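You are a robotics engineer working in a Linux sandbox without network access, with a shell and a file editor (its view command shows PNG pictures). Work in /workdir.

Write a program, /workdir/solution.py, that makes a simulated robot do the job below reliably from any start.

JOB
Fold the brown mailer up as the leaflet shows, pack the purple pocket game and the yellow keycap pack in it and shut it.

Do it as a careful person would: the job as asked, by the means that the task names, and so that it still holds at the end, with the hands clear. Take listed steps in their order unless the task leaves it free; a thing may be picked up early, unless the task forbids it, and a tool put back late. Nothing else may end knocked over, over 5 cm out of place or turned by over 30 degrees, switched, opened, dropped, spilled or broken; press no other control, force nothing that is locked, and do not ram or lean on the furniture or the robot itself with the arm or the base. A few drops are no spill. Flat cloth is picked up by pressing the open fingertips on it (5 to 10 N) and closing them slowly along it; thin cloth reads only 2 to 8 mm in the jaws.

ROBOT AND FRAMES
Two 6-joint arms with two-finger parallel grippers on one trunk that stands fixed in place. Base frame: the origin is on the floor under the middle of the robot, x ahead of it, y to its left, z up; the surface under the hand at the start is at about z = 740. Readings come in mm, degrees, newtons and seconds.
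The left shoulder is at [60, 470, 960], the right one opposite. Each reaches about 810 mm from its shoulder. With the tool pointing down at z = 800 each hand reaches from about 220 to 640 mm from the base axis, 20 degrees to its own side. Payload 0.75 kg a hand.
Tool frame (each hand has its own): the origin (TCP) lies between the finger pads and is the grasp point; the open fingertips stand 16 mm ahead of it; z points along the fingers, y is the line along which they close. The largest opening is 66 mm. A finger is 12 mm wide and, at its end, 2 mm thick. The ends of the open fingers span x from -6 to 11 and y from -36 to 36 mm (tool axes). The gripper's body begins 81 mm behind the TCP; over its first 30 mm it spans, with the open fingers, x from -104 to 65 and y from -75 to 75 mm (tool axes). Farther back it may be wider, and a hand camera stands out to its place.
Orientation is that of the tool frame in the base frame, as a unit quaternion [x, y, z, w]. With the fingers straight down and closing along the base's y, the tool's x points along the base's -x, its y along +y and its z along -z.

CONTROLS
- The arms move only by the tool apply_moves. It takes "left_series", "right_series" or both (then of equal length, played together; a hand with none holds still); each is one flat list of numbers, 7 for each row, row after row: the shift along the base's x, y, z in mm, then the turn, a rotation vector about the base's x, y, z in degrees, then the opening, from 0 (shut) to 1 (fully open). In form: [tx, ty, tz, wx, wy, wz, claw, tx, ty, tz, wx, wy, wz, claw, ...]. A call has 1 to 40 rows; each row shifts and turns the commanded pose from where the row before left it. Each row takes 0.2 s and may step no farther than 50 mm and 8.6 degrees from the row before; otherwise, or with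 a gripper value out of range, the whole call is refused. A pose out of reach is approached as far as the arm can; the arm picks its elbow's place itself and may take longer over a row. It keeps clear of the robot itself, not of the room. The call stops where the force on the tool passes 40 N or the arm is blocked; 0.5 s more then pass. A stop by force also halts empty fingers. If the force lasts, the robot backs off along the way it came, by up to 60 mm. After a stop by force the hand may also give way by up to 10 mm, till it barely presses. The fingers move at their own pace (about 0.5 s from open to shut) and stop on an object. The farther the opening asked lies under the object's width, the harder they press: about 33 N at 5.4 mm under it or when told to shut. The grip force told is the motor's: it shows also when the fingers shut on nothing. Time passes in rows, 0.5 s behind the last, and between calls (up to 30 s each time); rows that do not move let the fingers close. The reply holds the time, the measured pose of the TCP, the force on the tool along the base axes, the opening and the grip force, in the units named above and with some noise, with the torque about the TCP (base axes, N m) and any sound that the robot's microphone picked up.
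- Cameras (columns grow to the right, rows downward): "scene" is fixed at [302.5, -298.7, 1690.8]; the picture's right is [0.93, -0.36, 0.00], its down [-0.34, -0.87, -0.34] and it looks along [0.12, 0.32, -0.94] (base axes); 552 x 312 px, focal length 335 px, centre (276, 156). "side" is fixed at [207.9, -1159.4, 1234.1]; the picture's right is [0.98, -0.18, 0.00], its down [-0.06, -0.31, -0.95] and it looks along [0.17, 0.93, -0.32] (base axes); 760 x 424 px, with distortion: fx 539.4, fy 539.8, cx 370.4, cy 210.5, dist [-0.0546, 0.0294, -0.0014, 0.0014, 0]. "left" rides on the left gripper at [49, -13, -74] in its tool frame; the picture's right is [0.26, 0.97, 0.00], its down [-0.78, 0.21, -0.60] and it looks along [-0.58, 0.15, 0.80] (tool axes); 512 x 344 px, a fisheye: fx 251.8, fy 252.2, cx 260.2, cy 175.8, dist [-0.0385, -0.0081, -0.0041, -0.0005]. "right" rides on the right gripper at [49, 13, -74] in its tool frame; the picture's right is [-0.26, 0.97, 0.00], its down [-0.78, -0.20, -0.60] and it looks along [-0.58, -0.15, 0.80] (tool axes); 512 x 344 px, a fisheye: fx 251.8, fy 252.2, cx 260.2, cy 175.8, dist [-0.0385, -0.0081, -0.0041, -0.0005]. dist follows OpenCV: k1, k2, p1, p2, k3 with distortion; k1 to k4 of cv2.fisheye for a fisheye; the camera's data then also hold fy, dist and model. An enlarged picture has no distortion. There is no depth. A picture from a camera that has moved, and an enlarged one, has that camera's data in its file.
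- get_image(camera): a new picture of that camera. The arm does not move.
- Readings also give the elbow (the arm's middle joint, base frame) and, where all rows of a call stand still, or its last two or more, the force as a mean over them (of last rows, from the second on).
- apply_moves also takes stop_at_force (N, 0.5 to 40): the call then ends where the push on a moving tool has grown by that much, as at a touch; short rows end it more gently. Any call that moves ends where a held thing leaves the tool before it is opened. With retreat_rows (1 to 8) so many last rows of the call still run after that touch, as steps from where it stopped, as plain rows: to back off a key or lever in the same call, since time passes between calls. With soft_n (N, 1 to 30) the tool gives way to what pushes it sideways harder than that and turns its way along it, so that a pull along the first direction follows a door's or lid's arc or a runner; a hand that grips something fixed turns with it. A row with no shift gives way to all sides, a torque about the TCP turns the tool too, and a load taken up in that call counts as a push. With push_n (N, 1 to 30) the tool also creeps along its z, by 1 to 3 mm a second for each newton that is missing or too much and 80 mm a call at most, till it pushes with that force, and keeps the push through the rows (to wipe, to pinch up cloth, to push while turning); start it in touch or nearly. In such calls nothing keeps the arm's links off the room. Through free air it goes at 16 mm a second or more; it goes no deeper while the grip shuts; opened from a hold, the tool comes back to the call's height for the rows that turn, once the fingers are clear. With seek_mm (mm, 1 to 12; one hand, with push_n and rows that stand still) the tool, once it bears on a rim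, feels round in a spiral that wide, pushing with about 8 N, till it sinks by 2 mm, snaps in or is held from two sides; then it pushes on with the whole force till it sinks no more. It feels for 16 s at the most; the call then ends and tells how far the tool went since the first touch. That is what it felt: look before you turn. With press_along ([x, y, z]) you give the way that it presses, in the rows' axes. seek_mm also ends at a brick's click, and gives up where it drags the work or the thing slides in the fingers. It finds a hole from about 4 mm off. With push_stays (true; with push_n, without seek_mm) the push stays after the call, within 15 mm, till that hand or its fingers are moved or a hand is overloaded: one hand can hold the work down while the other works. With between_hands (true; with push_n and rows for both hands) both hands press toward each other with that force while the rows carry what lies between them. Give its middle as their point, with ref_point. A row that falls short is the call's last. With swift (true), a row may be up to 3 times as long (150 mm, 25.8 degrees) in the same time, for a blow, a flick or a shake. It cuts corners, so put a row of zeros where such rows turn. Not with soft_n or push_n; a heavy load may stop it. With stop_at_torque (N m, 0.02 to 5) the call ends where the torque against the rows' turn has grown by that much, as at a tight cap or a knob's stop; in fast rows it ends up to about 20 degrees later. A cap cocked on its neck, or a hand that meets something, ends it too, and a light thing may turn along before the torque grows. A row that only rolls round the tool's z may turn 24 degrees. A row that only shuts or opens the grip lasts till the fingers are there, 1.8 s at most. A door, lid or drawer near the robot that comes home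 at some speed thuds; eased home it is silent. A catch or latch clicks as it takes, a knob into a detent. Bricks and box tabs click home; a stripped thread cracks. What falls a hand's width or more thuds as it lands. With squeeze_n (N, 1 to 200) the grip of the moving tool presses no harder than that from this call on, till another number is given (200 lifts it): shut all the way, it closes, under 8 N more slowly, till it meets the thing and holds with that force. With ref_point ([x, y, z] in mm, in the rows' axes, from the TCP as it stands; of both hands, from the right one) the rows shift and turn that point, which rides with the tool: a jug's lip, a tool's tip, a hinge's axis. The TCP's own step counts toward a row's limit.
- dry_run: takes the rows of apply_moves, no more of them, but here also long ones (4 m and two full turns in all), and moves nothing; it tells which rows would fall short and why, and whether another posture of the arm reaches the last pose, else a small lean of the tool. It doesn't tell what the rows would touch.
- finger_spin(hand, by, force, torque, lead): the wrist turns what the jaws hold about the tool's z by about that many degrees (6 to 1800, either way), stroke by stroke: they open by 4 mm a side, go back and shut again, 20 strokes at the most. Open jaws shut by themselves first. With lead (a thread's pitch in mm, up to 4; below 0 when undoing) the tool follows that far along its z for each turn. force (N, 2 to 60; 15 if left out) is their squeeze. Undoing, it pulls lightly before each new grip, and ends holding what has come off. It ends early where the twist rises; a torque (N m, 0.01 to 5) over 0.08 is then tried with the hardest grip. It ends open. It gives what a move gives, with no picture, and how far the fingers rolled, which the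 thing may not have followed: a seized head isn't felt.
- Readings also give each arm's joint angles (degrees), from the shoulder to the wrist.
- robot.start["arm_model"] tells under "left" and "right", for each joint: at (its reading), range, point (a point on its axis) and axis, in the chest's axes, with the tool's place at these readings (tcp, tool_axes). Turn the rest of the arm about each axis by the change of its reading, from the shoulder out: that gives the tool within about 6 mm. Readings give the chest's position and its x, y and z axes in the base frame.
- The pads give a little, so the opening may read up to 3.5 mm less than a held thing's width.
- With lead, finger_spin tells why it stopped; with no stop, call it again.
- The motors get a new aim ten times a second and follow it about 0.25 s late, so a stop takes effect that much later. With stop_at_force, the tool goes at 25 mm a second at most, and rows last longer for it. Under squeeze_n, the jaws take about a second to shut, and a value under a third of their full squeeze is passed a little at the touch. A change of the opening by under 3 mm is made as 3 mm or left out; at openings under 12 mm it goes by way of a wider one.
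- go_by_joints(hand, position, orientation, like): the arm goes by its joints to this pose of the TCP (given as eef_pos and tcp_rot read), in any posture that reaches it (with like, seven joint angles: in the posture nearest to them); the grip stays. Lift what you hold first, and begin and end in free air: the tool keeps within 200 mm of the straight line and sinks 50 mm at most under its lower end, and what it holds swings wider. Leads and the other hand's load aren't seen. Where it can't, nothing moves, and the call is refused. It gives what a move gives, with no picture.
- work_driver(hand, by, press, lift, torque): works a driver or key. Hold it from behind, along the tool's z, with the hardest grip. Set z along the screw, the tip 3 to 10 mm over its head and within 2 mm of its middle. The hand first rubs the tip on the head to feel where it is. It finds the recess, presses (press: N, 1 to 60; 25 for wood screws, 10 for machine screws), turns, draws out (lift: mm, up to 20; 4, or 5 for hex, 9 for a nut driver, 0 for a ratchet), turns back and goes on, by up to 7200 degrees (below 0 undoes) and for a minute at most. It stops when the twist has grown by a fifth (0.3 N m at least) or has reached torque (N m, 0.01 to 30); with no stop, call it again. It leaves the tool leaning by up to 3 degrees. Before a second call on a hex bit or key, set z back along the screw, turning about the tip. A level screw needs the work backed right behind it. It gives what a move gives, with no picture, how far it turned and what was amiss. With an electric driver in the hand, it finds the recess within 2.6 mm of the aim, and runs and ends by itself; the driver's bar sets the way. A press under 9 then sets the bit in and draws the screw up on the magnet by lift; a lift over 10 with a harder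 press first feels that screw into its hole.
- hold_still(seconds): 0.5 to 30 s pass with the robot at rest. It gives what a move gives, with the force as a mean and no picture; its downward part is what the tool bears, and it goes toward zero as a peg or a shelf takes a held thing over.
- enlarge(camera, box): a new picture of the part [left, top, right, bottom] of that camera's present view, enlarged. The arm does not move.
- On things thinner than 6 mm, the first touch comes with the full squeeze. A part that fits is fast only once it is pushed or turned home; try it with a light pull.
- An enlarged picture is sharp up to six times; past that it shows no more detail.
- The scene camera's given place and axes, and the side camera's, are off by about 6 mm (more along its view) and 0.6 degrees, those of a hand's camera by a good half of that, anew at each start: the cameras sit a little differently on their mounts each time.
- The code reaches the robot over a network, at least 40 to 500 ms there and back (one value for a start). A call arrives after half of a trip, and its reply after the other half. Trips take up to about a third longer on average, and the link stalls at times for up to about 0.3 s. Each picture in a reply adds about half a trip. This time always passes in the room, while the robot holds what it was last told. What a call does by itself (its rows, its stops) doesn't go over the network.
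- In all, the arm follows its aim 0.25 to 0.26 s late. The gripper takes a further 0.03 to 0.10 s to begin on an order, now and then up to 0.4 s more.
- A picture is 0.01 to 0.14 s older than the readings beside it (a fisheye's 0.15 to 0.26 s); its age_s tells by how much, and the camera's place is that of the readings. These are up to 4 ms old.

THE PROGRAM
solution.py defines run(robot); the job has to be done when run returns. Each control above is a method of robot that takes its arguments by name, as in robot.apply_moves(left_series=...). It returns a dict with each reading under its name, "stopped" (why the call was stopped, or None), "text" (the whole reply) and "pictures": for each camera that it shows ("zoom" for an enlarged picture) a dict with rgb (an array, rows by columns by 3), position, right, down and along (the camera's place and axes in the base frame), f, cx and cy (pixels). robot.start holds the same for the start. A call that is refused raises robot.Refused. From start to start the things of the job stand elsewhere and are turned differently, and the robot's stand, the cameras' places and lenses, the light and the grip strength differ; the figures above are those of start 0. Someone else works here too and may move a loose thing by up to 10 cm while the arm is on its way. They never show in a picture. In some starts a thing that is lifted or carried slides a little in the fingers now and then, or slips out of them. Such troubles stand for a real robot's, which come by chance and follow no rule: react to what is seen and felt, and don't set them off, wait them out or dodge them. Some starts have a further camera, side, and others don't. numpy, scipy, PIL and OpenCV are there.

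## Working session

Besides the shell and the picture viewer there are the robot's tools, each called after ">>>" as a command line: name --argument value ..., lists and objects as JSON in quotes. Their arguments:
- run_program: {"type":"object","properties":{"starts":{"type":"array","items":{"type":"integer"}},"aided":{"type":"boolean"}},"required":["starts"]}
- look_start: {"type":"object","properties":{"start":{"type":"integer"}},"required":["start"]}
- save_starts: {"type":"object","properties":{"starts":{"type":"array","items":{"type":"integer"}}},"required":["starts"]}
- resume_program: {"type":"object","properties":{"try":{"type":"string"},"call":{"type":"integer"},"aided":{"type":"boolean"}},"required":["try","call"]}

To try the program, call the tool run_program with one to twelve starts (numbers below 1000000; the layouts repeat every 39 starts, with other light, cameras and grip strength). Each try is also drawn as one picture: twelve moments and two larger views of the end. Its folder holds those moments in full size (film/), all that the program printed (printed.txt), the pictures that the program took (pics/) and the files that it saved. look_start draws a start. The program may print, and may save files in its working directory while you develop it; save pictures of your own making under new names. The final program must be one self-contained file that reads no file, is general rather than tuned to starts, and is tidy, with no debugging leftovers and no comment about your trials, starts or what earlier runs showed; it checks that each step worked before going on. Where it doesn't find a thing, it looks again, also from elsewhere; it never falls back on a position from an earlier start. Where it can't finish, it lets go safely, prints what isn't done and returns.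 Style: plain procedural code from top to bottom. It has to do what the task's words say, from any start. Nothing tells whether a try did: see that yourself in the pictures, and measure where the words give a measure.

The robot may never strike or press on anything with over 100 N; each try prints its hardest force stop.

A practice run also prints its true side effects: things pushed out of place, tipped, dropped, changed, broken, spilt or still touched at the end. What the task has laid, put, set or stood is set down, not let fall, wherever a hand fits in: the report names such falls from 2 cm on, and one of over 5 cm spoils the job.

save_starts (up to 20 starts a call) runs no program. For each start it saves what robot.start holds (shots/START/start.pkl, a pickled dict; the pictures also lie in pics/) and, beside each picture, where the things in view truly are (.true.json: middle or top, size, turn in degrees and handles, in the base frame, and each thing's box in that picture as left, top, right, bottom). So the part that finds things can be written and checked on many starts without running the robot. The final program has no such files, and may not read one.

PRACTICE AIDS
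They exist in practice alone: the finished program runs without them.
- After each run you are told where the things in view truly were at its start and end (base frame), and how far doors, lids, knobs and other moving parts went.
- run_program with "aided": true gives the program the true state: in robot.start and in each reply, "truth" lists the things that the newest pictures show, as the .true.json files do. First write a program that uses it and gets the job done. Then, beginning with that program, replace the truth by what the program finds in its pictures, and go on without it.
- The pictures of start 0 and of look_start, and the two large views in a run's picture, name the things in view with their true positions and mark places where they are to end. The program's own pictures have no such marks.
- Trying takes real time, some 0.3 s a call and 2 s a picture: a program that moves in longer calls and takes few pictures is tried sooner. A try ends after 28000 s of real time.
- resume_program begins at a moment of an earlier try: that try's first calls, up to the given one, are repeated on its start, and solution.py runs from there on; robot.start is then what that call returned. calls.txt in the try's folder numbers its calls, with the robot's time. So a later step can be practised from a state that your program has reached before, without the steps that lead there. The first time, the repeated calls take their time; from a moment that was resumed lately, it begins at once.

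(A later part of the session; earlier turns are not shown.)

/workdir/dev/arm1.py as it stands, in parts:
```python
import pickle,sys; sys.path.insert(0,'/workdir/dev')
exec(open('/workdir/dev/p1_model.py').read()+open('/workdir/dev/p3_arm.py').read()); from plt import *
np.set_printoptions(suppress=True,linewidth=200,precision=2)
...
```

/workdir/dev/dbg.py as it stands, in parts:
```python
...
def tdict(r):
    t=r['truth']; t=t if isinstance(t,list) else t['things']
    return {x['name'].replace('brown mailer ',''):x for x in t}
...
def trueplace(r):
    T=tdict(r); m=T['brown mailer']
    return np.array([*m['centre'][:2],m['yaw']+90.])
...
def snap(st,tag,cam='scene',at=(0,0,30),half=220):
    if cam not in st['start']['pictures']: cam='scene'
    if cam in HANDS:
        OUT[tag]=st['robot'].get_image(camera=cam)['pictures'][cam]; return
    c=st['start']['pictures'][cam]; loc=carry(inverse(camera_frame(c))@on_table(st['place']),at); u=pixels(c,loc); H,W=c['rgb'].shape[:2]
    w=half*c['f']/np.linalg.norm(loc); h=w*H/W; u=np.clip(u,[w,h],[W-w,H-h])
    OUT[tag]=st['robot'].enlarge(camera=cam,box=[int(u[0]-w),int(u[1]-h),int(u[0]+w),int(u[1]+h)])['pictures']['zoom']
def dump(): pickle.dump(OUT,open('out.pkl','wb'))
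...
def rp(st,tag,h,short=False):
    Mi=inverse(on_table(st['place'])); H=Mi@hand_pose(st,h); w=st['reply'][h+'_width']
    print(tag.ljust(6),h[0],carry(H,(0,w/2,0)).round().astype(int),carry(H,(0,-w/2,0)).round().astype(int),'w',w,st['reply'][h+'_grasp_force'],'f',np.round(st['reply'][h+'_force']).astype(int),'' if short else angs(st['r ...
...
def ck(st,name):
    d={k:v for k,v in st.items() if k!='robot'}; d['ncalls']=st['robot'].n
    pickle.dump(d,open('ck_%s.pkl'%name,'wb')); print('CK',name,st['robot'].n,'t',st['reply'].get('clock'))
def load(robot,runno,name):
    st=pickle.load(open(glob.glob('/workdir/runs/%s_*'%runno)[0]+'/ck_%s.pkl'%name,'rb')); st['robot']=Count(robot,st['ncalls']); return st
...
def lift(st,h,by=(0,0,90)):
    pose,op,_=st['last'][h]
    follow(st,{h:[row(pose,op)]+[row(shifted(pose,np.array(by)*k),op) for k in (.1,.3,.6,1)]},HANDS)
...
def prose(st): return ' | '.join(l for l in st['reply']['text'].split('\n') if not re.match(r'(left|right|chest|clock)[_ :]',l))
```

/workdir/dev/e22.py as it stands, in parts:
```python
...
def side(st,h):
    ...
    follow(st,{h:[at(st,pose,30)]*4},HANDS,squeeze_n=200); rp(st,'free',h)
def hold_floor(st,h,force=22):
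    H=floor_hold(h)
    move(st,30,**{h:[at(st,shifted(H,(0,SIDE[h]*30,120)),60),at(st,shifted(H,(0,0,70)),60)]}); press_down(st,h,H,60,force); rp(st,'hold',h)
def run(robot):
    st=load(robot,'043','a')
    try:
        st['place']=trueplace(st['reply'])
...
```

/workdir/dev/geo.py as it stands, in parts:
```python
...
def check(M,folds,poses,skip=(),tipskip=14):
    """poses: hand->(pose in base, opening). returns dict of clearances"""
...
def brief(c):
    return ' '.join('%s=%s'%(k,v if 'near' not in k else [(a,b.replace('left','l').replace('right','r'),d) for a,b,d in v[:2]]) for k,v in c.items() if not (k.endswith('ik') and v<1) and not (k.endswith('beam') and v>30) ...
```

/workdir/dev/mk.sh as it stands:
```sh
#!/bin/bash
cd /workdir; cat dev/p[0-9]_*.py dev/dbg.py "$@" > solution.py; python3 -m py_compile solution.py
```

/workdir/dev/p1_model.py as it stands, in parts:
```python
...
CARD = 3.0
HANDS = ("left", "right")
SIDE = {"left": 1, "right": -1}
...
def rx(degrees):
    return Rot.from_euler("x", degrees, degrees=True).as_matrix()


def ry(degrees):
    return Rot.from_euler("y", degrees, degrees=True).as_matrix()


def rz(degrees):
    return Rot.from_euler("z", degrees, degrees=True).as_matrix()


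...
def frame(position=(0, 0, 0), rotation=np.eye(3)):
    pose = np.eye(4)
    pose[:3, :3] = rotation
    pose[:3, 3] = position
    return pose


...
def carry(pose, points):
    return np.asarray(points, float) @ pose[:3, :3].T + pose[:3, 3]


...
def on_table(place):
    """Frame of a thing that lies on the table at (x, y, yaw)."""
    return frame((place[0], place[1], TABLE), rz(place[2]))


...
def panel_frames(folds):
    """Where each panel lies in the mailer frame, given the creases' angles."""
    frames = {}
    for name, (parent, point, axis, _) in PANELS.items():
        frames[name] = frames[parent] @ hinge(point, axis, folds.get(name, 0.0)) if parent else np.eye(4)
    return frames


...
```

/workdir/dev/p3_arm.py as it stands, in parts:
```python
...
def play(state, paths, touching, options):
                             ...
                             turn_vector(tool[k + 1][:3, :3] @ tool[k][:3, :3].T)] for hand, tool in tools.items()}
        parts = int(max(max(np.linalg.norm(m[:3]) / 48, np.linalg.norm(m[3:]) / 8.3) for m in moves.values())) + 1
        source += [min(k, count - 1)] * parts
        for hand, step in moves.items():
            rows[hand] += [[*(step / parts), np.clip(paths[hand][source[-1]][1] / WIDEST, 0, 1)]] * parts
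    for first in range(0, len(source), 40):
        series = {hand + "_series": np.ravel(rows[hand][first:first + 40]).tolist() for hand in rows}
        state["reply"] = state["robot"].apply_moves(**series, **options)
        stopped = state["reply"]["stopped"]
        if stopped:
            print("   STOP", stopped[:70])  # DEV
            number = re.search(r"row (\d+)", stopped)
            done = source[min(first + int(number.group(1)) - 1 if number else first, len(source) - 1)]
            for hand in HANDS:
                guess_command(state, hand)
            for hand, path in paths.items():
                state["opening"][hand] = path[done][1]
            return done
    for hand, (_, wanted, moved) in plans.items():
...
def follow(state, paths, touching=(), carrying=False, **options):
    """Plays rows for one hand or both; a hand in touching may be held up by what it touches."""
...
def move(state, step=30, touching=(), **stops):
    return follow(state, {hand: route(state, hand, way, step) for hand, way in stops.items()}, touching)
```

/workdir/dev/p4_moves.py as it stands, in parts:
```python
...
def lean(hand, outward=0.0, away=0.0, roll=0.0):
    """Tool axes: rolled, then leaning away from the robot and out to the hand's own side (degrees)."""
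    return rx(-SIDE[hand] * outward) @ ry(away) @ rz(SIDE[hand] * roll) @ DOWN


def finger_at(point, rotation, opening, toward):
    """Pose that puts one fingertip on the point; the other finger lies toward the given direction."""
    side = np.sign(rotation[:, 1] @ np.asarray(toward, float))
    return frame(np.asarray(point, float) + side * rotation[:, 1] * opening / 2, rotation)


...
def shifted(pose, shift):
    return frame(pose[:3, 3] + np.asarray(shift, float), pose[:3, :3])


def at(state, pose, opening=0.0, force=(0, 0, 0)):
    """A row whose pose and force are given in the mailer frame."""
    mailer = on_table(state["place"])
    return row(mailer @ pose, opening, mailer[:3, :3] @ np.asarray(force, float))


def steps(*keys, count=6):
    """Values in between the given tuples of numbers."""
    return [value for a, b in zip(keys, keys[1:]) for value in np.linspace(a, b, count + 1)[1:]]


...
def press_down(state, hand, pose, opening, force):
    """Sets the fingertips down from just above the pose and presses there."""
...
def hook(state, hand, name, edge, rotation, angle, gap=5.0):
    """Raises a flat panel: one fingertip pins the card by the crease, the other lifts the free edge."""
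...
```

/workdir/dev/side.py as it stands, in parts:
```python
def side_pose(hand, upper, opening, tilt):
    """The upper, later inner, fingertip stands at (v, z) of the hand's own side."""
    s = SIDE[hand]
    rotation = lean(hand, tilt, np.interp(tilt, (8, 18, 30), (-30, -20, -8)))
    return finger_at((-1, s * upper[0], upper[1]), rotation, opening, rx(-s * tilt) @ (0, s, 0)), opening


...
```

```bash
cd /workdir
python3 - <<'E'
p='dev/p3_arm.py'; s=open(p).read()
s=s.replace('''        stopped = state["reply"]["stopped"]
''','''        stopped = state["reply"]["stopped"]
        if "sound" in state["reply"]["text"] or "click" in state["reply"]["text"]: print("   SOUND", prose(state)[:150])  # DEV
''')
open(p,'w').write(s)
E
cat > dev/e25.py <<'E'
def run(robot):
    st=load(robot,'053','leftc'); h='left'; s=1
    def Q(z,op,u=8,t=2): 
        pose,op=side_pose(h,(84.7-op,z),op,t); return at(st,shifted(pose,(u+1,0,0)),op)
    try:
        follow(st,{h:[Q(*k) for k in steps((26,30,-1),(14,36,8),count=4)+steps((14,36),(14,20),(15,9),count=4)]+[(Q(15,9)[0],0,np.zeros(3))]*3},HANDS); rp(st,'shut',h); print(list(st['reply'])); print(prose(st))
        R=lean(h,2,-30)
        follow(st,{h:[(Q(15,9)[0],24,np.zeros(3))]*2+[at(st,frame((8,80,z),R),24) for z in (25,45,65,80)]},HANDS); rp(st,'up',h); ck(st,'a')
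        follow(st,{h:[at(st,frame((3,78,z),R),0) for z in (80,80,80,72,66,63,61)]},HANDS); rp(st,'on',h)
        for f in (4,8,12,18,24):
            follow(st,{h:[at(st,frame((3,78,60),R),0,(0,0,-f))]*2},HANDS); rp(st,'f%d'%f,h)
        follow(st,{h:[at(st,frame((3,78,z),R),0) for z in (60,65,80,100)]},HANDS); rp(st,'free',h); ck(st,'b')
        snap(st,'a','scene',(0,60,30),120); snap(st,'b','side',(0,60,30),120)
    finally: dump()
E
dev/mk.sh dev/side.py dev/ears.py dev/e25.py
```

```text
(no output)
```

>>> resume_program --try "053_start20" --call 115 --aided true

```text
start 20: the program ran to its end; ended at 362 s after 11 calls; force stops 0; side effects: mailer is still touched; picture: runs/055_start20/film.png
truly, at the start (base frame, mm): brown mailer middle [316.0, -14.0, 741.0], turned -88.0 degrees; purple pocket game middle [437.0, 232.0, 748.0], turned 35.0 degrees; brown mailer inside top [320.0, -14.0, 743.0], turned -88.0 degrees; yellow keycap pack middle [402.0, -379.0, 748.0], turned -41.0 degrees; brown mailer left outer wall middle [313.0, 98.0, 741.0], turned to -0.0 degrees (shut 90.0, open 0.0); brown mailer left wall top middle [312.0, 130.0, 741.0], turned to 0.0 degrees (shut 90.0, open 0.0); brown mailer left inner wall middle [311.0, 161.0, 741.0], turned to 0.0 degrees (shut 90.0, open 0.0); brown mailer left back ear middle [392.0, 91.0, 741.0], turned to 0.0 degrees (shut 90.0, open 0.0); brown mailer right inner wall middle [321.0, -189.0, 741.0], turned to 0.0 degrees (shut 90.0, open 0.0); brown mailer left front ear middle [233.0, 86.0, 741.0], turned to -0.0 degrees (shut 90.0, open 0.0); brown mailer right wall top middle [320.0, -158.0, 741.0], turned to 0.0 degrees (shut 90.0, open 0.0); brown mailer right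 back ear middle [399.0, -115.0, 741.0], turned to 0.0 degrees (shut 90.0, open 0.0); brown mailer back wall middle [397.0, -12.0, 741.0], turned to -0.0 degrees (shut 90.0, open 0.0); brown mailer left lid wing middle [474.0, 83.0, 741.0], turned to 0.0 degrees (shut 90.0, open 0.0); brown mailer right outer wall middle [319.0, -126.0, 741.0], turned to -0.0 degrees (shut 90.0, open 0.0); brown mailer right lid wing middle [480.0, -102.0, 741.0], turned to 0.0 degrees (shut 90.0, open 0.0)
truly, at the end (base frame, mm): brown mailer middle [381.0, -5.0, 741.0], turned -86.0 degrees; purple pocket game middle [437.0, 232.0, 748.0], turned 35.0 degrees; brown mailer inside top [385.0, -4.0, 743.0], turned -86.0 degrees; yellow keycap pack middle [402.0, -379.0, 748.0], turned -41.0 degrees; brown mailer right outer wall middle [388.0, -117.0, 742.0], turned to 0.1 degrees (shut 90.0, open 0.0); brown mailer right front ear middle [354.0, -85.0, 770.0], turned to 93.5 degrees (shut 90.0, open 0.0); brown mailer right back ear middle [417.0, -81.0, 770.0], turned to 93.2 degrees (shut 90.0, open 0.0); brown mailer left wall top middle [375.0, 75.0, 800.0], turned to 69.5 degrees (shut 90.0, open 0.0); brown mailer right wall top middle [390.0, -148.0, 742.0], turned to 1.2 degrees (shut 90.0, open 0.0); brown mailer left lid wing middle [435.0, 92.0, 850.0], turned to 0.9 degrees (shut 90.0, open 0.0); brown mailer left inner wall middle [376.0, 71.0, 773.0], turned to 109.0 degrees (shut 90.0, open 0.0); brown mailer left outer wall middle [375.0, 78.0, 770.0], turned to 89.8 degrees (shut 90.0, open 0.0); brown mailer left front ear middle [344.0, 73.0, 770.0], turned to 89.5 degrees (shut 90.0, open 0.0); brown mailer left back ear middle [407.0, 77.0, 770.0], turned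 to 89.5 degrees (shut 90.0, open 0.0); brown mailer right inner wall middle [392.0, -179.0, 742.0], turned to -0.0 degrees (shut 90.0, open 0.0); brown mailer front wall middle [326.0, -8.0, 770.0], turned to 85.7 degrees (shut 90.0, open 0.0)
truly, parts that move: brown mailer left outer wall turns from 90 (shut) to 0 (open) degrees: -0 at the start, -0 to 90.5 on the way, 89.8 at the end; brown mailer left wall top turns from 90 (shut) to 0 (open) degrees: 0 at the start, 0 to 97.5 on the way, 69.5 at the end; brown mailer left inner wall turns from 90 (shut) to 0 (open) degrees: 0 at the start, 0 to 110 on the way, 109 at the end; brown mailer left back ear turns from 90 (shut) to 0 (open) degrees: 0 at the start, 0 to 90.9 on the way, 89.5 at the end; brown mailer right inner wall turns from 90 (shut) to 0 (open) degrees: 0 at the start, 0 to 0 on the way, -0 at the end; brown mailer left front ear turns from 90 (shut) to 0 (open) degrees: -0 at the start, -0 to 90.9 on the way, 89.5 at the end; brown mailer right wall top turns from 90 (shut) to 0 (open) degrees: 0 at the start, 0 to 1.2 on the way, 1.2 at the end; brown mailer right back ear turns from 90 (shut) to 0 (open) degrees: 0 at the start, 0 to 93.2 on the way, 93.2 at the end
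shut   l [ 7 82 15] [ 7 74 15] w 8.6 23.4 f [ 0 -1  0] [16] [380  -5 741] 4.0 t0 F:85 B:85 lfe:89 lbe:89 lo:89 lt:70 li:109 rfe:93 rbe:93 rt:1 
['stopped', 'text', 'clock', 'left_eef_pos', 'left_tcp_rot', 'left_force', 'left_wrist_torque', 'left_width', 'left_grasp_force', 'left_joint angles', 'left_elbow', 'right_eef_pos', 'right_tcp_rot', 'right_force', 'right_wrist_torque', 'right_width', 'right_grasp_force', 'right_joint angles', 'right_elbow', "left joints allow a turn about the tool's z of", 'chest position', 'chest axes', 'truth', 'pictures']

up     l [ 8 94 78] [ 8 69 78] w 24.5 0.0 f [ 2 -2 -1] [16] [380  -5 741] 4.0 t0 F:85 lfe:89 lbe:89 lo:89 lt:69 li:109 lw:0 rfe:93 rbe:93 rt:1 
CK a 117 t 349.1
on     l [ 2 78 65] [ 2 78 65] w 0.0 15.7 f [-6  8  8] [16] [380  -5 741] 4.0 t0 F:85 lfe:90 lbe:90 lo:90 lt:68 li:110 lw:0 rfe:93 rbe:93 rt:1 
f4     l [ 2 79 65] [ 2 79 65] w 0.0 16.1 f [-5  5 12] [16] [380  -5 741] 4.0 t0 F:85 lfe:90 lbe:90 lo:90 lt:68 li:110 lw:0 rfe:93 rbe:93 rt:1 
f8     l [ 2 79 65] [ 2 79 65] w 0.0 15.5 f [-3  3 15] [16] [381  -5 741] 4.0 t0 F:85 lfe:90 lbe:90 lo:90 lt:68 li:110 lw:0 rfe:93 rbe:93 rt:1 
f12    l [ 2 78 64] [ 2 78 64] w 0.0 15.7 f [-2  2 19] [16] [381  -5 741] 4.0 t0 F:85 lfe:90 lbe:90 lo:90 lt:68 li:110 lw:0 rfe:93 rbe:93 rt:1 
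f18    l [ 2 78 64] [ 2 78 64] w 0.0 16.1 f [ 0 -3 23] [16] [381  -5 741] 4.0 t0 F:85 lfe:90 lbe:90 lo:90 lt:68 li:109 lw:0 rfe:93 rbe:93 rt:1 
f24    l [ 2 79 64] [ 2 79 64] w 0.0 16.0 f [ 0 -5 29] [16] [381  -5 741] 4.0 t0 F:85 lfe:89 lbe:89 lo:89 lt:69 li:108 lw:0 rfe:93 rbe:93 rt:1 
free   l [ 4 80 97] [ 4 80 97] w 0.0 16.0 f [ 2 -3 -1] [16] [381  -5 741] 4.0 t0 F:85 lfe:89 lbe:89 lo:89 lt:69 li:109 lw:0 rfe:93 rbe:93 rt:1 
CK b 124 t 361.6
```

```bash
cd /workdir; cat > dev/e25.py <<'E'
def run(robot):
    st=load(robot,'053','leftc'); h='left'; s=1
    def Q(z,op,grip=None,f=0,u=8,t=2): 
        pose,op=side_pose(h,(84.7-op,z),op,t); return at(st,shifted(pose,(u+1,0,0)),op if grip is None else grip,(0,0,-f))
    def fine(tag): T=tdict(st['reply']); rp(st,tag,h,True); print('     ',[T.get('left '+n,{}).get('now') for n in ('outer wall','wall top','inner wall')],st['reply']['pictures'].keys())
    try:
        follow(st,{h:[Q(*k) for k in steps((26,30),(18,34),count=4)+steps((18,34),(18,20),(19,9),count=4)]+[Q(19,9,0)]*3},HANDS); fine('shut')
        for z,f in ((17,3),(15,6),(14,10),(14,15)):
            follow(st,{h:[Q(z,9,0,f)]*2},HANDS); fine('f%d'%f)
        follow(st,{h:[Q(15,9,0)]*2+[Q(15,9,24)]*2+[Q(z,9,24) for z in (25,45,65,80)]},HANDS); fine('up'); ck(st,'a')
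        snap(st,'a','scene',(0,60,30),120); snap(st,'b','side',(0,60,30),120)
    finally: dump()
E
dev/mk.sh dev/side.py dev/ears.py dev/e25.py
```

```text
(no output)
```

>>> resume_program --try "053_start20" --call 115 --aided true

```text
start 20: the program ran to its end; ended at 356 s after 8 calls; force stops 0; side effects: mailer is still touched; mailer right dust is still touched; picture: runs/056_start20/film.png
truly, at the start (base frame, mm): brown mailer middle [316.0, -14.0, 741.0], turned -88.0 degrees; purple pocket game middle [437.0, 232.0, 748.0], turned 35.0 degrees; brown mailer inside top [320.0, -14.0, 743.0], turned -88.0 degrees; yellow keycap pack middle [402.0, -379.0, 748.0], turned -41.0 degrees; brown mailer left outer wall middle [313.0, 98.0, 741.0], turned to -0.0 degrees (shut 90.0, open 0.0); brown mailer left wall top middle [312.0, 130.0, 741.0], turned to 0.0 degrees (shut 90.0, open 0.0); brown mailer left inner wall middle [311.0, 161.0, 741.0], turned to 0.0 degrees (shut 90.0, open 0.0); brown mailer left back ear middle [392.0, 91.0, 741.0], turned to 0.0 degrees (shut 90.0, open 0.0); brown mailer right inner wall middle [321.0, -189.0, 741.0], turned to 0.0 degrees (shut 90.0, open 0.0); brown mailer left front ear middle [233.0, 86.0, 741.0], turned to -0.0 degrees (shut 90.0, open 0.0); brown mailer right wall top middle [320.0, -158.0, 741.0], turned to 0.0 degrees (shut 90.0, open 0.0); brown mailer right back ear middle [399.0, -115.0, 741.0], turned to 0.0 degrees (shut 90.0, open 0.0); brown mailer back wall middle [397.0, -12.0, 741.0], turned to -0.0 degrees (shut 90.0, open 0.0); brown mailer left lid wing middle [474.0, 83.0, 741.0], turned to 0.0 degrees (shut 90.0, open 0.0); brown mailer right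 outer wall middle [319.0, -126.0, 741.0], turned to -0.0 degrees (shut 90.0, open 0.0); brown mailer right lid wing middle [480.0, -102.0, 741.0], turned to 0.0 degrees (shut 90.0, open 0.0)
truly, at the end (base frame, mm): brown mailer middle [380.0, -5.0, 741.0], turned -86.0 degrees; purple pocket game middle [437.0, 232.0, 748.0], turned 35.0 degrees; brown mailer inside top [384.0, -4.0, 743.0], turned -86.0 degrees; yellow keycap pack middle [402.0, -379.0, 748.0], turned -41.0 degrees; brown mailer right front ear middle [355.0, -85.0, 770.0], turned to 93.5 degrees (shut 90.0, open 0.0); brown mailer right outer wall middle [388.0, -116.0, 742.0], turned to 0.0 degrees (shut 90.0, open 0.0); brown mailer left wall top middle [375.0, 75.0, 799.0], turned to 80.7 degrees (shut 90.0, open 0.0); brown mailer right back ear middle [417.0, -81.0, 770.0], turned to 93.2 degrees (shut 90.0, open 0.0); brown mailer right wall top middle [390.0, -148.0, 742.0], turned to 1.2 degrees (shut 90.0, open 0.0); brown mailer left lid wing middle [433.0, 92.0, 850.0], turned to 0.9 degrees (shut 90.0, open 0.0); brown mailer left inner wall middle [375.0, 72.0, 772.0], turned to 98.5 degrees (shut 90.0, open 0.0); brown mailer left outer wall middle [375.0, 79.0, 770.0], turned to 89.5 degrees (shut 90.0, open 0.0); brown mailer left back ear middle [406.0, 77.0, 770.0], turned to 89.4 degrees (shut 90.0, open 0.0); brown mailer left front ear middle [344.0, 73.0, 770.0], turned to 89.4 degrees (shut 90.0, open 0.0); brown mailer right inner wall middle [392.0, -179.0, 742.0], turned to -0.0 degrees (shut 90.0, open 0.0); brown mailer front wall middle [327.0, -8.0, 770.0], turned to 87.7 degrees (shut 90.0, open 0.0)
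truly, parts that move: brown mailer left outer wall turns from 90 (shut) to 0 (open) degrees: -0 at the start, -0 to 89.9 on the way, 89.5 at the end; brown mailer left wall top turns from 90 (shut) to 0 (open) degrees: 0 at the start, 0 to 97.5 on the way, 80.7 at the end; brown mailer left inner wall turns from 90 (shut) to 0 (open) degrees: 0 at the start, 0 to 109.2 on the way, 98.5 at the end; brown mailer left back ear turns from 90 (shut) to 0 (open) degrees: 0 at the start, 0 to 89.5 on the way, 89.4 at the end; brown mailer right inner wall turns from 90 (shut) to 0 (open) degrees: 0 at the start, 0 to 0 on the way, -0 at the end; brown mailer left front ear turns from 90 (shut) to 0 (open) degrees: -0 at the start, -0 to 89.5 on the way, 89.4 at the end; brown mailer right wall top turns from 90 (shut) to 0 (open) degrees: 0 at the start, 0 to 1.2 on the way, 1.2 at the end; brown mailer right back ear turns from 90 (shut) to 0 (open) degrees: 0 at the start, 0 to 93.2 on the way, 93.2 at the end
shut   l [ 7 83 21] [ 7 74 21] w 8.6 21.8 f [-1  0 -2]  
      [89.9, 70.9, 109.2] dict_keys([])
f3     l [ 7 83 20] [ 7 74 21] w 8.6 21.4 f [-1  0  8]  
      [89.9, 71.4, 108.7] dict_keys([])
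f6     l [ 7 82 21] [ 7 74 21] w 8.6 21.4 f [-3  0 14]  
      [89.9, 72.2, 107.9] dict_keys([])
f10    l [ 7 83 20] [ 7 74 20] w 8.6 21.2 f [-3  1 15]  
      [89.8, 74.6, 105.6] dict_keys([])
   SOUND heard: click, click
f15    l [ 7 83 19] [ 7 74 19] w 8.6 21.8 f [-1 -2 18]  
      [89.6, 80.7, 99.7] dict_keys([])
up     l [11 94 77] [11 71 78] w 23.6 0.0 f [ 2 -4 -1]  
      [89.5, 80.7, 98.5] dict_keys([])
CK a 121 t 356.1
```

```bash
cd /workdir
cat > dev/side.py <<'E'
def side_pose(hand, upper, opening, tilt):
    """The upper, later inner, fingertip stands at (v, z) of the hand's own side."""
    s = SIDE[hand]
    rotation = lean(hand, tilt, np.interp(tilt, (8, 18, 30), (-30, -20, -8)))
    point = (np.interp(tilt, (2, 7), (7, -1)), s * upper[0], upper[1])
    return finger_at(point, rotation, opening, rx(-s * tilt) @ (0, s, 0)), opening


def inner_spot(outer, top, inner, along):
    """(v, z) of a point on the inner wall's outer face, that far from its crease."""
    frames = panel_frames({"left outer": outer, "left top": top, "left inner": inner})
    return carry(frames["left inner"], (0, 147.1 + along, 0))[1:]


def carry_pose(hand, outer, top, inner, opening, tilt):
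    """The upper finger bears the inner wall's free edge, and further on its face."""
    slope = np.radians(max(outer + top + inner, 113 - tilt))
    tip = inner_spot(outer, top, inner, 54.6) - 12 * np.array([np.cos(slope), np.sin(slope)])
    return side_pose(hand, tip, opening, tilt)


def roll_pose(hand, top, inner, along, tilt):
    """One fingertip backs the outer wall, the other bears on the inner wall."""
    upper = inner_spot(90, top, inner, along)
    return side_pose(hand, upper, (84.7 - upper[0]) / np.cos(np.radians(tilt)), tilt)


CARRY_KEYS = [(0, 1, 15, 0, 48), (3, 5, 21, 0, 50), (15, 9, 24, 0, 54), (35, 14, 28, 10, 56), (60, 23, 32, 45, 52),
              (80, 31, 36, 60, 45), (88, 40, 38, 56, 32)]
ROLL_KEYS = [(48, 40, 40, 24), (68, 40, 37, 15), (88, 40, 37, 7), (94, 50, 44, 2), (85, 80, 42, 2), (72, 108, 42, 2)]


def floor_hold(hand):
    return frame((-4, SIDE[hand] * 91, 3.5), lean(hand, -2.5, -8, 180))


def wall_hold(hand):
    return frame((-4, SIDE[hand] * 80, 3.5), lean(hand, 0, -8, 180))


def roll_side(st,h):
    s=SIDE[h]; R=lean(h,0,-3,180)
    move(st,30,**{h:[at(st,frame((-10,s*185,100),R),66)]})
    hook(st,h,h+' inner',(0,s*201.7),R,29,gap=6)
    S=lambda v,z,op,t: at(st,*side_pose(h,(v,z),op,t))
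    C=lambda *k: at(st,*carry_pose(h,*k))
    Q=lambda *k: at(st,*roll_pose(h,*k))
    move(st,30,**{h:[at(st,frame((-10,s*200,100),R),0),S(215,70,0,46),S(212,12,0,46)]}); st['robot'].get_image(camera='scene')
    K=CARRY_KEYS
    follow(st,{h:[S(*k) for k in steps((212,12,0,46),(207,5,0,47),(196,4,0,48),count=3)]+[C(*k) for k in steps(*K[:4],count=4)]},HANDS); rp(st,'35',h)
    follow(st,{h:[C(*k) for k in steps(*K[3:],count=5)]},HANDS); rp(st,'88',h)
    K=ROLL_KEYS
    follow(st,{h:[Q(*K[0])]+[Q(*k) for k in steps(*K[:4],count=4)]},HANDS); rp(st,'144',h)
    pose=roll_pose(h,*K[-1])[0]
    follow(st,{h:[Q(*k) for k in steps(*K[3:],count=5)]+[at(st,pose,0)]*3},HANDS); rp(st,'pinch',h)
    for f in (14,22,28):
        follow(st,{h:[at(st,shifted(pose,(0,0,-3)),0,(0,0,-f*k)) for k in (.6,.8,1,1)]},HANDS); rp(st,'f%d'%f,h)
        if 'click' in st['reply']['text']: print(st['reply'].get('heard')); break
    follow(st,{h:[at(st,pose,0)]+[at(st,pose,24)]*2+[at(st,shifted(pose,(0,0,z)),24) for z in (8,25,45,65,85)]},HANDS); rp(st,'free',h)
E
cat > dev/t.py <<'E'
exec(open('/workdir/dev/geo.py').read()); exec(open('/workdir/dev/side.py').read())
h='right';o='left';s=-1
M=on_table((385,0,0)); F={'front':85,'back':86,'left outer':90,'left top':80,'left inner':99}
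for k in ('left','right'): F[k+' front ear']=F[k+' back ear']=92
H=M@wall_hold(o); skip=[x+y for x in HANDS for y in(' inner',' outer',' top',' front ear',' back ear')]
L=[(k,*carry_pose(h,*k),k[:3]) for k in CARRY_KEYS[-2:]]
for k in ROLL_KEYS: L.append((k,*roll_pose(h,*k),(90,*k[:2])))
for tag,pose,op,f in L:
    c=check(M,{**F,h+' outer':f[0],h+' top':f[1],h+' inner':f[2]},{h:(M@pose,op),o:(H,9)},skip=skip)
    print(tag,round(op),pose[1:3,3].round(),brief({a:b for a,b in c.items() if a[0]!=o[0]}))
print(brief({a:b for a,b in c.items() if a[0]==o[0]}))
E
python3 dev/t.py
```

```text
(80, 31, 36, 60, 45) 60 [-77.  67.] r q=[39, 29, 113, 90, 27, -38] r near=[(32, 'r wing', 'house'), (47, 'lid', 'f+1')] hands=61
(88, 40, 38, 56, 32) 56 [-64.  61.] r q=[45, 30, 105, 45, 23, 9] r near=[(17, 'r wing', 'house'), (32, 'lid', 'house')] hands=47
(48, 40, 40, 24) 51 [-61.  56.] r q=[50, 30, 103, 11, 20, 43] r near=[(20, 'r wing', 'house'), (21, 'lid', 'house')] hands=41
(68, 40, 37, 15) 45 [-63.  45.] r q=[56, 32, 101, -28, 24, 82] r near=[(11, 'flap', 'house'), (21, 'lid', 'house')] hands=34
(88, 40, 37, 7) 39 [-66.  35.] r q=[60, 36, 98, -45, 33, 98] r near=[(11, 'flap', 'house'), (16, 'front', 'f+1')] hands=18
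(94, 50, 44, 2) 35 [-67.  23.] r q=[61, 39, 94, -43, 38, 94] r near=[(2, 'flap', 'house'), (11, 'front', 'f+1')] hands=3
(85, 80, 42, 2) 21 [-74.  19.] r q=[60, 39, 96, -45, 37, 95] r near=[(2, 'flap', 'house'), (8, 'front', 'f+1')] hands=10
(72, 108, 42, 2) 9 [-80.  19.] r q=[60, 38, 97, -45, 36, 96] r near=[(2, 'flap', 'house'), (8, 'front', 'f+1')] hands=15
l q=[53, 43, 84, -9, 48, -121] l near=[(9, 'l wing', 'cam'), (14, 'lid', 'cam')]
```

```bash
cd /workdir; python3 - <<'E'
p='dev/side.py'; s=open(p).read()
s=s.replace("(7, -1))","(5, -1))").replace("SIDE[hand] * 91, 3.5","SIDE[hand] * 97, 3.5")
a=s.index("def wall_hold"); b=s.index("def roll_side")
s=s[:a]+'''def hold_floor(st,h,force=22):
    H=floor_hold(h)
    move(st,30,**{h:[at(st,shifted(H,(0,SIDE[h]*30,120)),60),at(st,shifted(H,(0,0,70)),60)]}); press_down(st,h,H,60,force); rp(st,'hold',h)


'''+s[b:]
open(p,'w').write(s)
E
cat > dev/e25.py <<'E'
def run(robot):
    st=load(robot,'056','a')
    try:
        st['place']=trueplace(st['reply'])
        lift(st,'right',(0,0,90)); move(st,right=[at(st,frame((-10,-185,110),lean('right',0,-3,180)),66)])
        hold_floor(st,'left')
        roll_side(st,'right')
        lift(st,'left',(0,0,90)); ck(st,'a')
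        move(st,left=[at(st,frame((-20,260,150),lean('left',10)),66)],right=[at(st,frame((-20,-260,150),lean('right',10)),66)]); ck(st,'b')
        snap(st,'a','scene',(0,0,60),170); snap(st,'b','side',(0,0,80),170)
    finally: dump()
E
dev/mk.sh dev/side.py dev/ears.py dev/e25.py
```

```text
(no output)
```

>>> resume_program --try "056_start20" --call 121 --aided true

```text
start 20: the program ran to its end; ended at 434 s after 25 calls; force stops 0; side effects: none; picture: runs/057_start20/film.png
truly, at the start (base frame, mm): brown mailer middle [316.0, -14.0, 741.0], turned -88.0 degrees; purple pocket game middle [437.0, 232.0, 748.0], turned 35.0 degrees; brown mailer inside top [320.0, -14.0, 743.0], turned -88.0 degrees; yellow keycap pack middle [402.0, -379.0, 748.0], turned -41.0 degrees; brown mailer left outer wall middle [313.0, 98.0, 741.0], turned to -0.0 degrees (shut 90.0, open 0.0); brown mailer left wall top middle [312.0, 130.0, 741.0], turned to 0.0 degrees (shut 90.0, open 0.0); brown mailer left inner wall middle [311.0, 161.0, 741.0], turned to 0.0 degrees (shut 90.0, open 0.0); brown mailer left back ear middle [392.0, 91.0, 741.0], turned to 0.0 degrees (shut 90.0, open 0.0); brown mailer right inner wall middle [321.0, -189.0, 741.0], turned to 0.0 degrees (shut 90.0, open 0.0); brown mailer left front ear middle [233.0, 86.0, 741.0], turned to -0.0 degrees (shut 90.0, open 0.0); brown mailer right wall top middle [320.0, -158.0, 741.0], turned to 0.0 degrees (shut 90.0, open 0.0); brown mailer right back ear middle [399.0, -115.0, 741.0], turned to 0.0 degrees (shut 90.0, open 0.0); brown mailer back wall middle [397.0, -12.0, 741.0], turned to -0.0 degrees (shut 90.0, open 0.0); brown mailer left lid wing middle [474.0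, 83.0, 741.0], turned to 0.0 degrees (shut 90.0, open 0.0); brown mailer right outer wall middle [319.0, -126.0, 741.0], turned to -0.0 degrees (shut 90.0, open 0.0); brown mailer right lid wing middle [480.0, -102.0, 741.0], turned to 0.0 degrees (shut 90.0, open 0.0)
truly, at the end (base frame, mm): brown mailer middle [381.0, -2.0, 741.0], turned -85.0 degrees; purple pocket game middle [437.0, 232.0, 748.0], turned 35.0 degrees; brown mailer inside top [385.0, -1.0, 743.0], turned -85.0 degrees; yellow keycap pack middle [402.0, -379.0, 748.0], turned -41.0 degrees; brown mailer left lid wing middle [427.0, 96.0, 850.0], turned to 0.8 degrees (shut 90.0, open 0.0); brown mailer right lid wing middle [442.0, -89.0, 850.0], turned to 4.3 degrees (shut 90.0, open 0.0); brown mailer left wall top middle [374.0, 78.0, 799.0], turned to 80.8 degrees (shut 90.0, open 0.0); brown mailer right wall top middle [388.0, -82.0, 799.0], turned to 80.7 degrees (shut 90.0, open 0.0); brown mailer left outer wall middle [373.0, 82.0, 770.0], turned to 89.6 degrees (shut 90.0, open 0.0); brown mailer left front ear middle [344.0, 75.0, 769.0], turned to 89.5 degrees (shut 90.0, open 0.0); brown mailer left inner wall middle [374.0, 74.0, 772.0], turned to 98.4 degrees (shut 90.0, open 0.0); brown mailer right outer wall middle [388.0, -85.0, 770.0], turned to 89.6 degrees (shut 90.0, open 0.0); brown mailer left back ear middle [404.0, 81.0, 769.0], turned to 89.5 degrees (shut 90.0, open 0.0); brown mailer right front ear middle [358.0, -84.0, 769.0], turned to 89.5 degrees (shut 90.0, open 0.0); brown mailer right inner wall middle [388.0, -78.0, 772.0], turned to 98.5 degrees (shut 90.0, open 0.0); brown mailer right back ear middle [418.0, -79.0, 769.0], turned to 89.5 degrees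 (shut 90.0, open 0.0)
truly, parts that move: brown mailer left outer wall turns from 90 (shut) to 0 (open) degrees: -0 at the start, -0 to 89.9 on the way, 89.6 at the end; brown mailer left wall top turns from 90 (shut) to 0 (open) degrees: 0 at the start, 0 to 97.5 on the way, 80.8 at the end; brown mailer left inner wall turns from 90 (shut) to 0 (open) degrees: 0 at the start, 0 to 109.2 on the way, 98.4 at the end; brown mailer left back ear turns from 90 (shut) to 0 (open) degrees: 0 at the start, 0 to 89.5 on the way, 89.5 at the end; brown mailer right inner wall turns from 90 (shut) to 0 (open) degrees: 0 at the start, 0 to 108.7 on the way, 98.5 at the end; brown mailer left front ear turns from 90 (shut) to 0 (open) degrees: -0 at the start, -0 to 89.5 on the way, 89.5 at the end; brown mailer right wall top turns from 90 (shut) to 0 (open) degrees: 0 at the start, -0.4 to 98.1 on the way, 80.7 at the end; brown mailer right back ear turns from 90 (shut) to 0 (open) degrees: 0 at the start, 0 to 93.2 on the way, 89.5 at the end
hold   l [-4 67  2] [ -5 127   4] w 60.2 2.0 f [ 4 -5 16] [16] [381  -4 741] 4.0 t0 F:87 B:87 lfe:89 lbe:89 lo:89 lt:80 li:98 lw:0 rt:1 rw:4 
hook right inner (142.4 1.7) (207.6 -1.1) (147.7 1.3) (199.8 -0.9) (146.1 2.5) (191.4 27.5) 30.7 rest 12.6 [380.  -2.   5.]
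35     r [  -2 -145   82] [  -2 -154   69] w 15.6 0.2 f [-1 -2  0] [16] [380  -2 741] 5.0 t0 F:88 lfe:89 lbe:89 lo:89 lt:80 li:98 lw:0 rfe:93 ro:32 rt:12 ri:32 rw:4 
88     r [  1 -39  77] [  1 -87  46] w 56.6 0.1 f [2 0 1] [16] [380  -2 741] 5.0 t0 L:0 lfe:89 lbe:89 lo:89 lt:80 li:98 rfe:93 rbe:93 ro:90 rt:35 ri:34 rw:4 
144    r [  5 -46  26] [  5 -81  25] w 34.8 1.2 f [-2  0  0] [16] [380  -1 741] 5.0 t0 F:88 B:88 lfe:89 lbe:89 lo:89 lt:80 li:98 rfe:90 rbe:90 ro:88 rt:98 ri:45 
pinch  r [  6 -69  25] [  6 -80  24] w 10.8 16.3 f [-1  0  0] [16] [381  -1 741] 5.0 t0 F:88 lfe:89 lbe:89 lo:89 lt:80 li:98 rfe:89 rbe:89 ro:89 rt:69 ri:106 rw:4 
f14    r [  6 -70  23] [  6 -80  23] w 9.9 14.5 f [ 2  4 13] [16] [381  -1 741] 5.0 t0 F:88 lfe:89 lbe:89 lo:89 lt:80 li:98 rfe:89 rbe:89 ro:89 rt:69 ri:108 rw:4 
f22    r [  6 -71  23] [  6 -80  22] w 8.9 21.3 f [ 4  9 21] [16] [381  -1 741] 5.0 t0 F:88 lfe:89 lbe:89 lo:89 lt:80 li:98 rfe:89 rbe:89 ro:89 rt:79 ri:100 rw:4 
   SOUND heard: click, click
f28    r [  5 -72  22] [  5 -80  21] w 8.9 21.5 f [ 4  3 24] [16] [381  -1 741] 5.0 t0 F:88 lfe:89 lbe:89 lo:89 lt:80 li:98 rfe:89 rbe:89 ro:89 rt:80 ri:99 rw:4 
click, click
free   r [  5 -67 100] [  5 -91  99] w 23.9 0.0 f [1 2 0] [16] [381  -1 741] 5.0 t0 lfe:89 lbe:89 lo:89 lt:80 li:98 rfe:89 rbe:89 ro:89 rt:80 ri:98 rw:4 
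CK a 143 t 427.3
CK b 144 t 433.7
```

```bash
cd /workdir; python3 dev/mont.py last 2 600; cat dev/mont.py | head -20
```

```text
import pickle,numpy as np,cv2,sys,glob
d=sorted(glob.glob('/workdir/runs/*'))[-1] if sys.argv[1]=='last' else glob.glob('/workdir/runs/%s_*'%sys.argv[1])[0]
o=pickle.load(open(d+'/out.pkl','rb'))
nc=int(sys.argv[2]); w=int(sys.argv[3]); keys=sys.argv[4:] or [k for k in o if isinstance(o[k],dict) and 'rgb' in o[k]]
ims=[]
for k in keys:
    im=o[k]['rgb']; h=int(w*0.6); s=min(w/im.shape[1],h/im.shape[0]); im=cv2.resize(im,None,fx=s,fy=s,interpolation=cv2.INTER_AREA)
    c=np.zeros((h,w,3),np.uint8); c[:im.shape[0],:im.shape[1]]=im[:h,:w]
    cv2.putText(c,k,(4,16),0,0.55,(255,0,0),2); ims.append(c)
while len(ims)%nc: ims.append(0*ims[0])
cv2.imwrite('/workdir/dev/m.png',np.vstack([np.hstack(ims[i:i+nc]) for i in range(0,len(ims),nc)])[:,:,::-1])
```

View /workdir/dev/m.png

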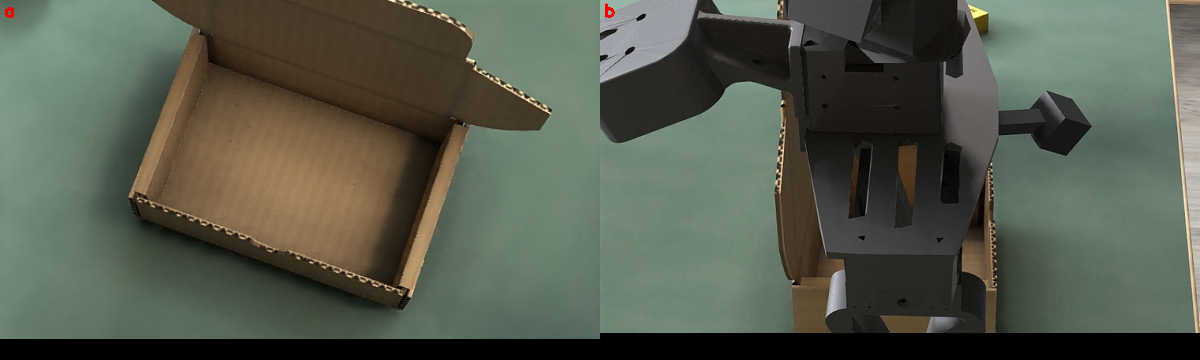

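```bash
cd /workdir
python3 - <<'E'
import json,glob
for n in (20,3,7):
    t=json.load(open(glob.glob('/workdir/shots/%d/pics/*scene.true.json'%n)[0]))
    t=t if isinstance(t,list) else t['things']
    for x in t:
        if 'mailer ' not in x['name'] or 'inside' in x['name']: print(n,x)
E
```

```text
20 {'name': 'brown mailer', 'centre': [316.0, -14.0, 741.0], 'size': [166.0, 105.0, 3.0], 'yaw': -88.0, 'tilt': 0, 'foot_top_z': [740.0, 743.0], 'box': [249, 156, 307, 204]}
20 {'name': 'purple pocket game', 'centre': [437.0, 232.0, 748.0], 'size': [56.0, 82.0, 17.0], 'yaw': 35.0, 'tilt': 0, 'foot_top_z': [740.0, 757.0]}
20 {'name': 'brown mailer inside', 'top': [320.0, -14.0, 743.0], 'size': [122.0, 78.0], 'yaw': -88.0}
20 {'name': 'yellow keycap pack', 'centre': [402.0, -379.0, 748.0], 'size': [44.0, 90.0, 17.0], 'yaw': -41.0, 'tilt': 0, 'foot_top_z': [740.0, 757.0], 'box': [379, 187, 405, 218]}
3 {'name': 'brown mailer', 'centre': [294.0, 67.0, 741.0], 'size': [166.0, 105.0, 3.0], 'yaw': -114.0, 'tilt': 0, 'foot_top_z': [740.0, 743.0], 'box': [234, 158, 294, 200]}
3 {'name': 'purple pocket game', 'centre': [349.0, 364.0, 748.0], 'size': [56.0, 82.0, 17.0], 'yaw': -116.0, 'tilt': 0, 'foot_top_z': [740.0, 757.0], 'box': [148, 173, 175, 204]}
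3 {'name': 'brown mailer inside', 'top': [298.0, 65.0, 743.0], 'size': [122.0, 78.0], 'yaw': -114.0}
3 {'name': 'yellow keycap pack', 'centre': [343.0, -202.0, 748.0], 'size': [44.0, 90.0, 17.0], 'yaw': 91.0, 'tilt': 0, 'foot_top_z': [740.0, 757.0], 'box': [332, 124, 357, 156]}
7 {'name': 'brown mailer', 'centre': [294.0, -93.0, 741.0], 'size': [166.0, 105.0, 3.0], 'yaw': -89.0, 'tilt': 0, 'foot_top_z': [740.0, 743.0], 'box': [240, 179, 311, 233]}
7 {'name': 'purple pocket game', 'centre': [379.0, 168.0, 748.0], 'size': [56.0, 82.0, 17.0], 'yaw': 123.0, 'tilt': 0, 'foot_top_z': [740.0, 757.0], 'box': [184, 135, 210, 168]}
7 {'name': 'brown mailer inside', 'top': [298.0, -93.0, 743.0], 'size': [122.0, 78.0], 'yaw': -89.0}
7 {'name': 'yellow keycap pack', 'centre': [443.0, -421.0, 748.0], 'size': [44.0, 90.0, 17.0], 'yaw': -135.0, 'tilt': 0, 'foot_top_z': [740.0, 757.0], 'box': [389, 173, 427, 202]}
```

```bash
cd /workdir; cat > dev/lid.py <<'E'
def flap_grip(hand, lid, flap, reach, roll=0):
    """Jaws astride the tuck flap from the hand's own side, with the tips that far inside its edge."""
    grip = frame((236, SIDE[hand] * 67.2, CARD / 2), rz(-SIDE[hand] * 25) @ lean(hand, 90) @ rz(roll)) @ frame((0, 0, reach))
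    return panel_frames({"back": 88, "lid": lid, "flap": flap})["flap"] @ grip


def wing_pose(hand, inner, outer, v, z=108, tilt=66, trail=0):
    rotation = rz(SIDE[hand] * -0.6 * trail) @ lean(hand, tilt, 0, -90)
    return finger_at((52.5 + 0.035 * z - inner, SIDE[hand] * v, z), rotation, inner - outer, (1, 0, 0)), inner - outer


def wing_keys():
    keys = []
    for angle in range(-10, 91, 10):
        radius, height, tilt, trail, opening = (np.interp(angle, (35, 90), ends) for ends in
                                                ((28, 33), (91, 108), (60, 66), (15, 0), (20, 48)))
        inner = radius * np.sin(np.radians(angle))
        keys.append((inner, inner - opening, 73.8 + radius * np.cos(np.radians(angle)), height, tilt, trail))
    return keys


def front_hold(hand):
    return frame((-54, SIDE[hand] * 35, 42), lean(hand, 20, 0, 90))


def corner_pose(hand, lid, flap, behind, ahead, tilt=35):
    """One fingertip on the lid, that far behind the flap's crease, the other on the flap."""
    frames = panel_frames({"back": 88, "lid": lid, "flap": flap})
    rear = carry(frames["lid"], (211.2 - behind, SIDE[hand] * 25, 0))
    front = carry(frames["flap"], (211.2 + ahead, SIDE[hand] * 25, 0))
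    chord = rear - front
    pitch = np.degrees(np.arctan2(-chord[2], chord[0]))
    return frame((rear + front) / 2, ry(pitch) @ lean(hand, tilt, 0, 90)), np.linalg.norm(chord)
E
cat > dev/t.py <<'E'
exec(open('/workdir/dev/geo.py').read()); exec(open('/workdir/dev/lid.py').read())
M=on_table((385,0,0)); F={'front':88,'back':88}
for k in HANDS: F.update({k+' front ear':89.5,k+' back ear':89.5,k+' outer':90,k+' top':80,k+' inner':99})
h='left';o='right'
for roll in (0,180):
  for f in (0,60,120):
    print('flap',roll,f,brief(check(M,{**F,'flap':f},{h:(M@flap_grip(h,0,f,16,roll),3)},skip=['flap'])))
F['flap']=70
print(brief(check(M,{**F,o+' wing':93},{o:(M@front_hold(o),3)},skip=['front'])))
for k,a in zip(wing_keys()[::2]+[(31,-14,62),(12.3,-1.5,44)],list(range(-10,91,20))+[115,160]):
    p,op=wing_pose(h,*k); c=check(M,{**F,h+' wing':a,o+' wing':93},{h:(M@p,op),o:(M@front_hold(o),3)},skip=[h+' wing']); print('wing',a,brief({a:b for a,b in c.items() if a[0]!=o[0]}))
for hh in HANDS: F[hh+' wing']=92
for k in ((0,70,17,35),(20,70,17,35),(38,80,17,35),(50,110,17,30),(64,110,25,20),(78,100,30,10)):
    p,op=corner_pose(h,*k); print('corner',k,round(op),brief(check(M,{**F,'lid':k[0],'flap':k[1]},{h:(M@p,op)})))
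E
python3 dev/t.py
```

```text
flap 0 0 l q=[30, 31, 96, 84, 53, -116] l near=[(15, 'lid', 'f-1'), (21, 'l wing', 'f-1')]
flap 0 60 l q=[37, 27, 117, 137, 48, 144] l near=[(13, 'lid', 'f-1'), (16, 'l wing', 'f-1')]
flap 0 120 l q=[38, 45, 114, 151, 83, 75] l near=[(2, 'l wing', 'f-1'), (6, 'lid', 'f-1')]
flap 180 0 l q=[30, 31, 96, 84, 53, 64] l near=[(15, 'lid', 'f-1'), (22, 'l wing', 'f-1')]
flap 180 60 l q=[37, 27, 117, 137, 48, -36] l near=[(14, 'lid', 'f+1'), (18, 'l wing', 'f+1')]
flap 180 120 l q=[38, 45, 114, 151, 83, -105] l near=[(3, 'l wing', 'f+1'), (7, 'lid', 'f+1')]
r q=[53, 34, 95, 20, 36, 128] r near=[(0, 'r wing', 'rail'), (16, 'r inner', 'f+1')]
wing -10 l q=[24, 42, 91, 76, 60, -125] l near=[(37, 'lid', 'f-1'), (48, 'l outer', 'f-1')] hands=145
wing 10 l q=[24, 41, 94, 77, 59, -127] l near=[(37, 'lid', 'f+1'), (47, 'l outer', 'f-1')] hands=139
wing 30 l q=[25, 40, 96, 78, 58, -128] l near=[(31, 'lid', 'f+1'), (44, 'l outer', 'f+1')] hands=132
wing 50 l q=[26, 38, 99, 82, 57, -130] l near=[(26, 'lid', 'f+1'), (43, 'l outer', 'f+1')] hands=121
wing 70 l q=[27, 37, 101, 88, 55, -133] l near=[(21, 'lid', 'f+1'), (44, 'l outer', 'f-1')] hands=110
wing 90 l q=[28, 37, 103, 95, 54, -135] l near=[(18, 'lid', 'f+1'), (41, 'flap', 'f+1')] hands=97
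wing 115 l q=[30, 38, 101, 95, 53, -134] l near=[(13, 'lid', 'f+1'), (33, 'flap', 'f+1')] hands=90
wing 160 l q=[31, 39, 98, 95, 52, -132] l near=[(1, 'lid', 'f+1'), (18, 'flap', 'f+1')] hands=91
corner (0, 70, 17, 35) 46 l q=[33, 59, 38, 53, 95, 137] l near=[(5, 'lid', 'f-1'), (7, 'flap', 'f+1')]
corner (20, 70, 17, 35) 46 l q=[38, 39, 71, 44, 69, 120] l near=[(5, 'lid', 'f-1'), (7, 'flap', 'f+1')]
corner (38, 80, 17, 35) 43 l q=[47, 27, 95, 39, 37, 109] l near=[(5, 'lid', 'f-1'), (7, 'flap', 'f+1')]
corner (50, 110, 17, 30) 31 l q=[57, 23, 112, -124, 4, -101] l near=[(3, 'lid', 'f-1'), (6, 'flap', 'f-1')]
corner (64, 110, 25, 20) 29 l q=[53, 26, 108, 44, 11, 96] l near=[(4, 'flap', 'f+1'), (5, 'lid', 'f-1')]
corner (78, 100, 30, 10) 32 l q=[50, 29, 103, 48, 23, 96] l near=[(2, 'flap', 'f+1'), (4, 'lid', 'f+1')]
```

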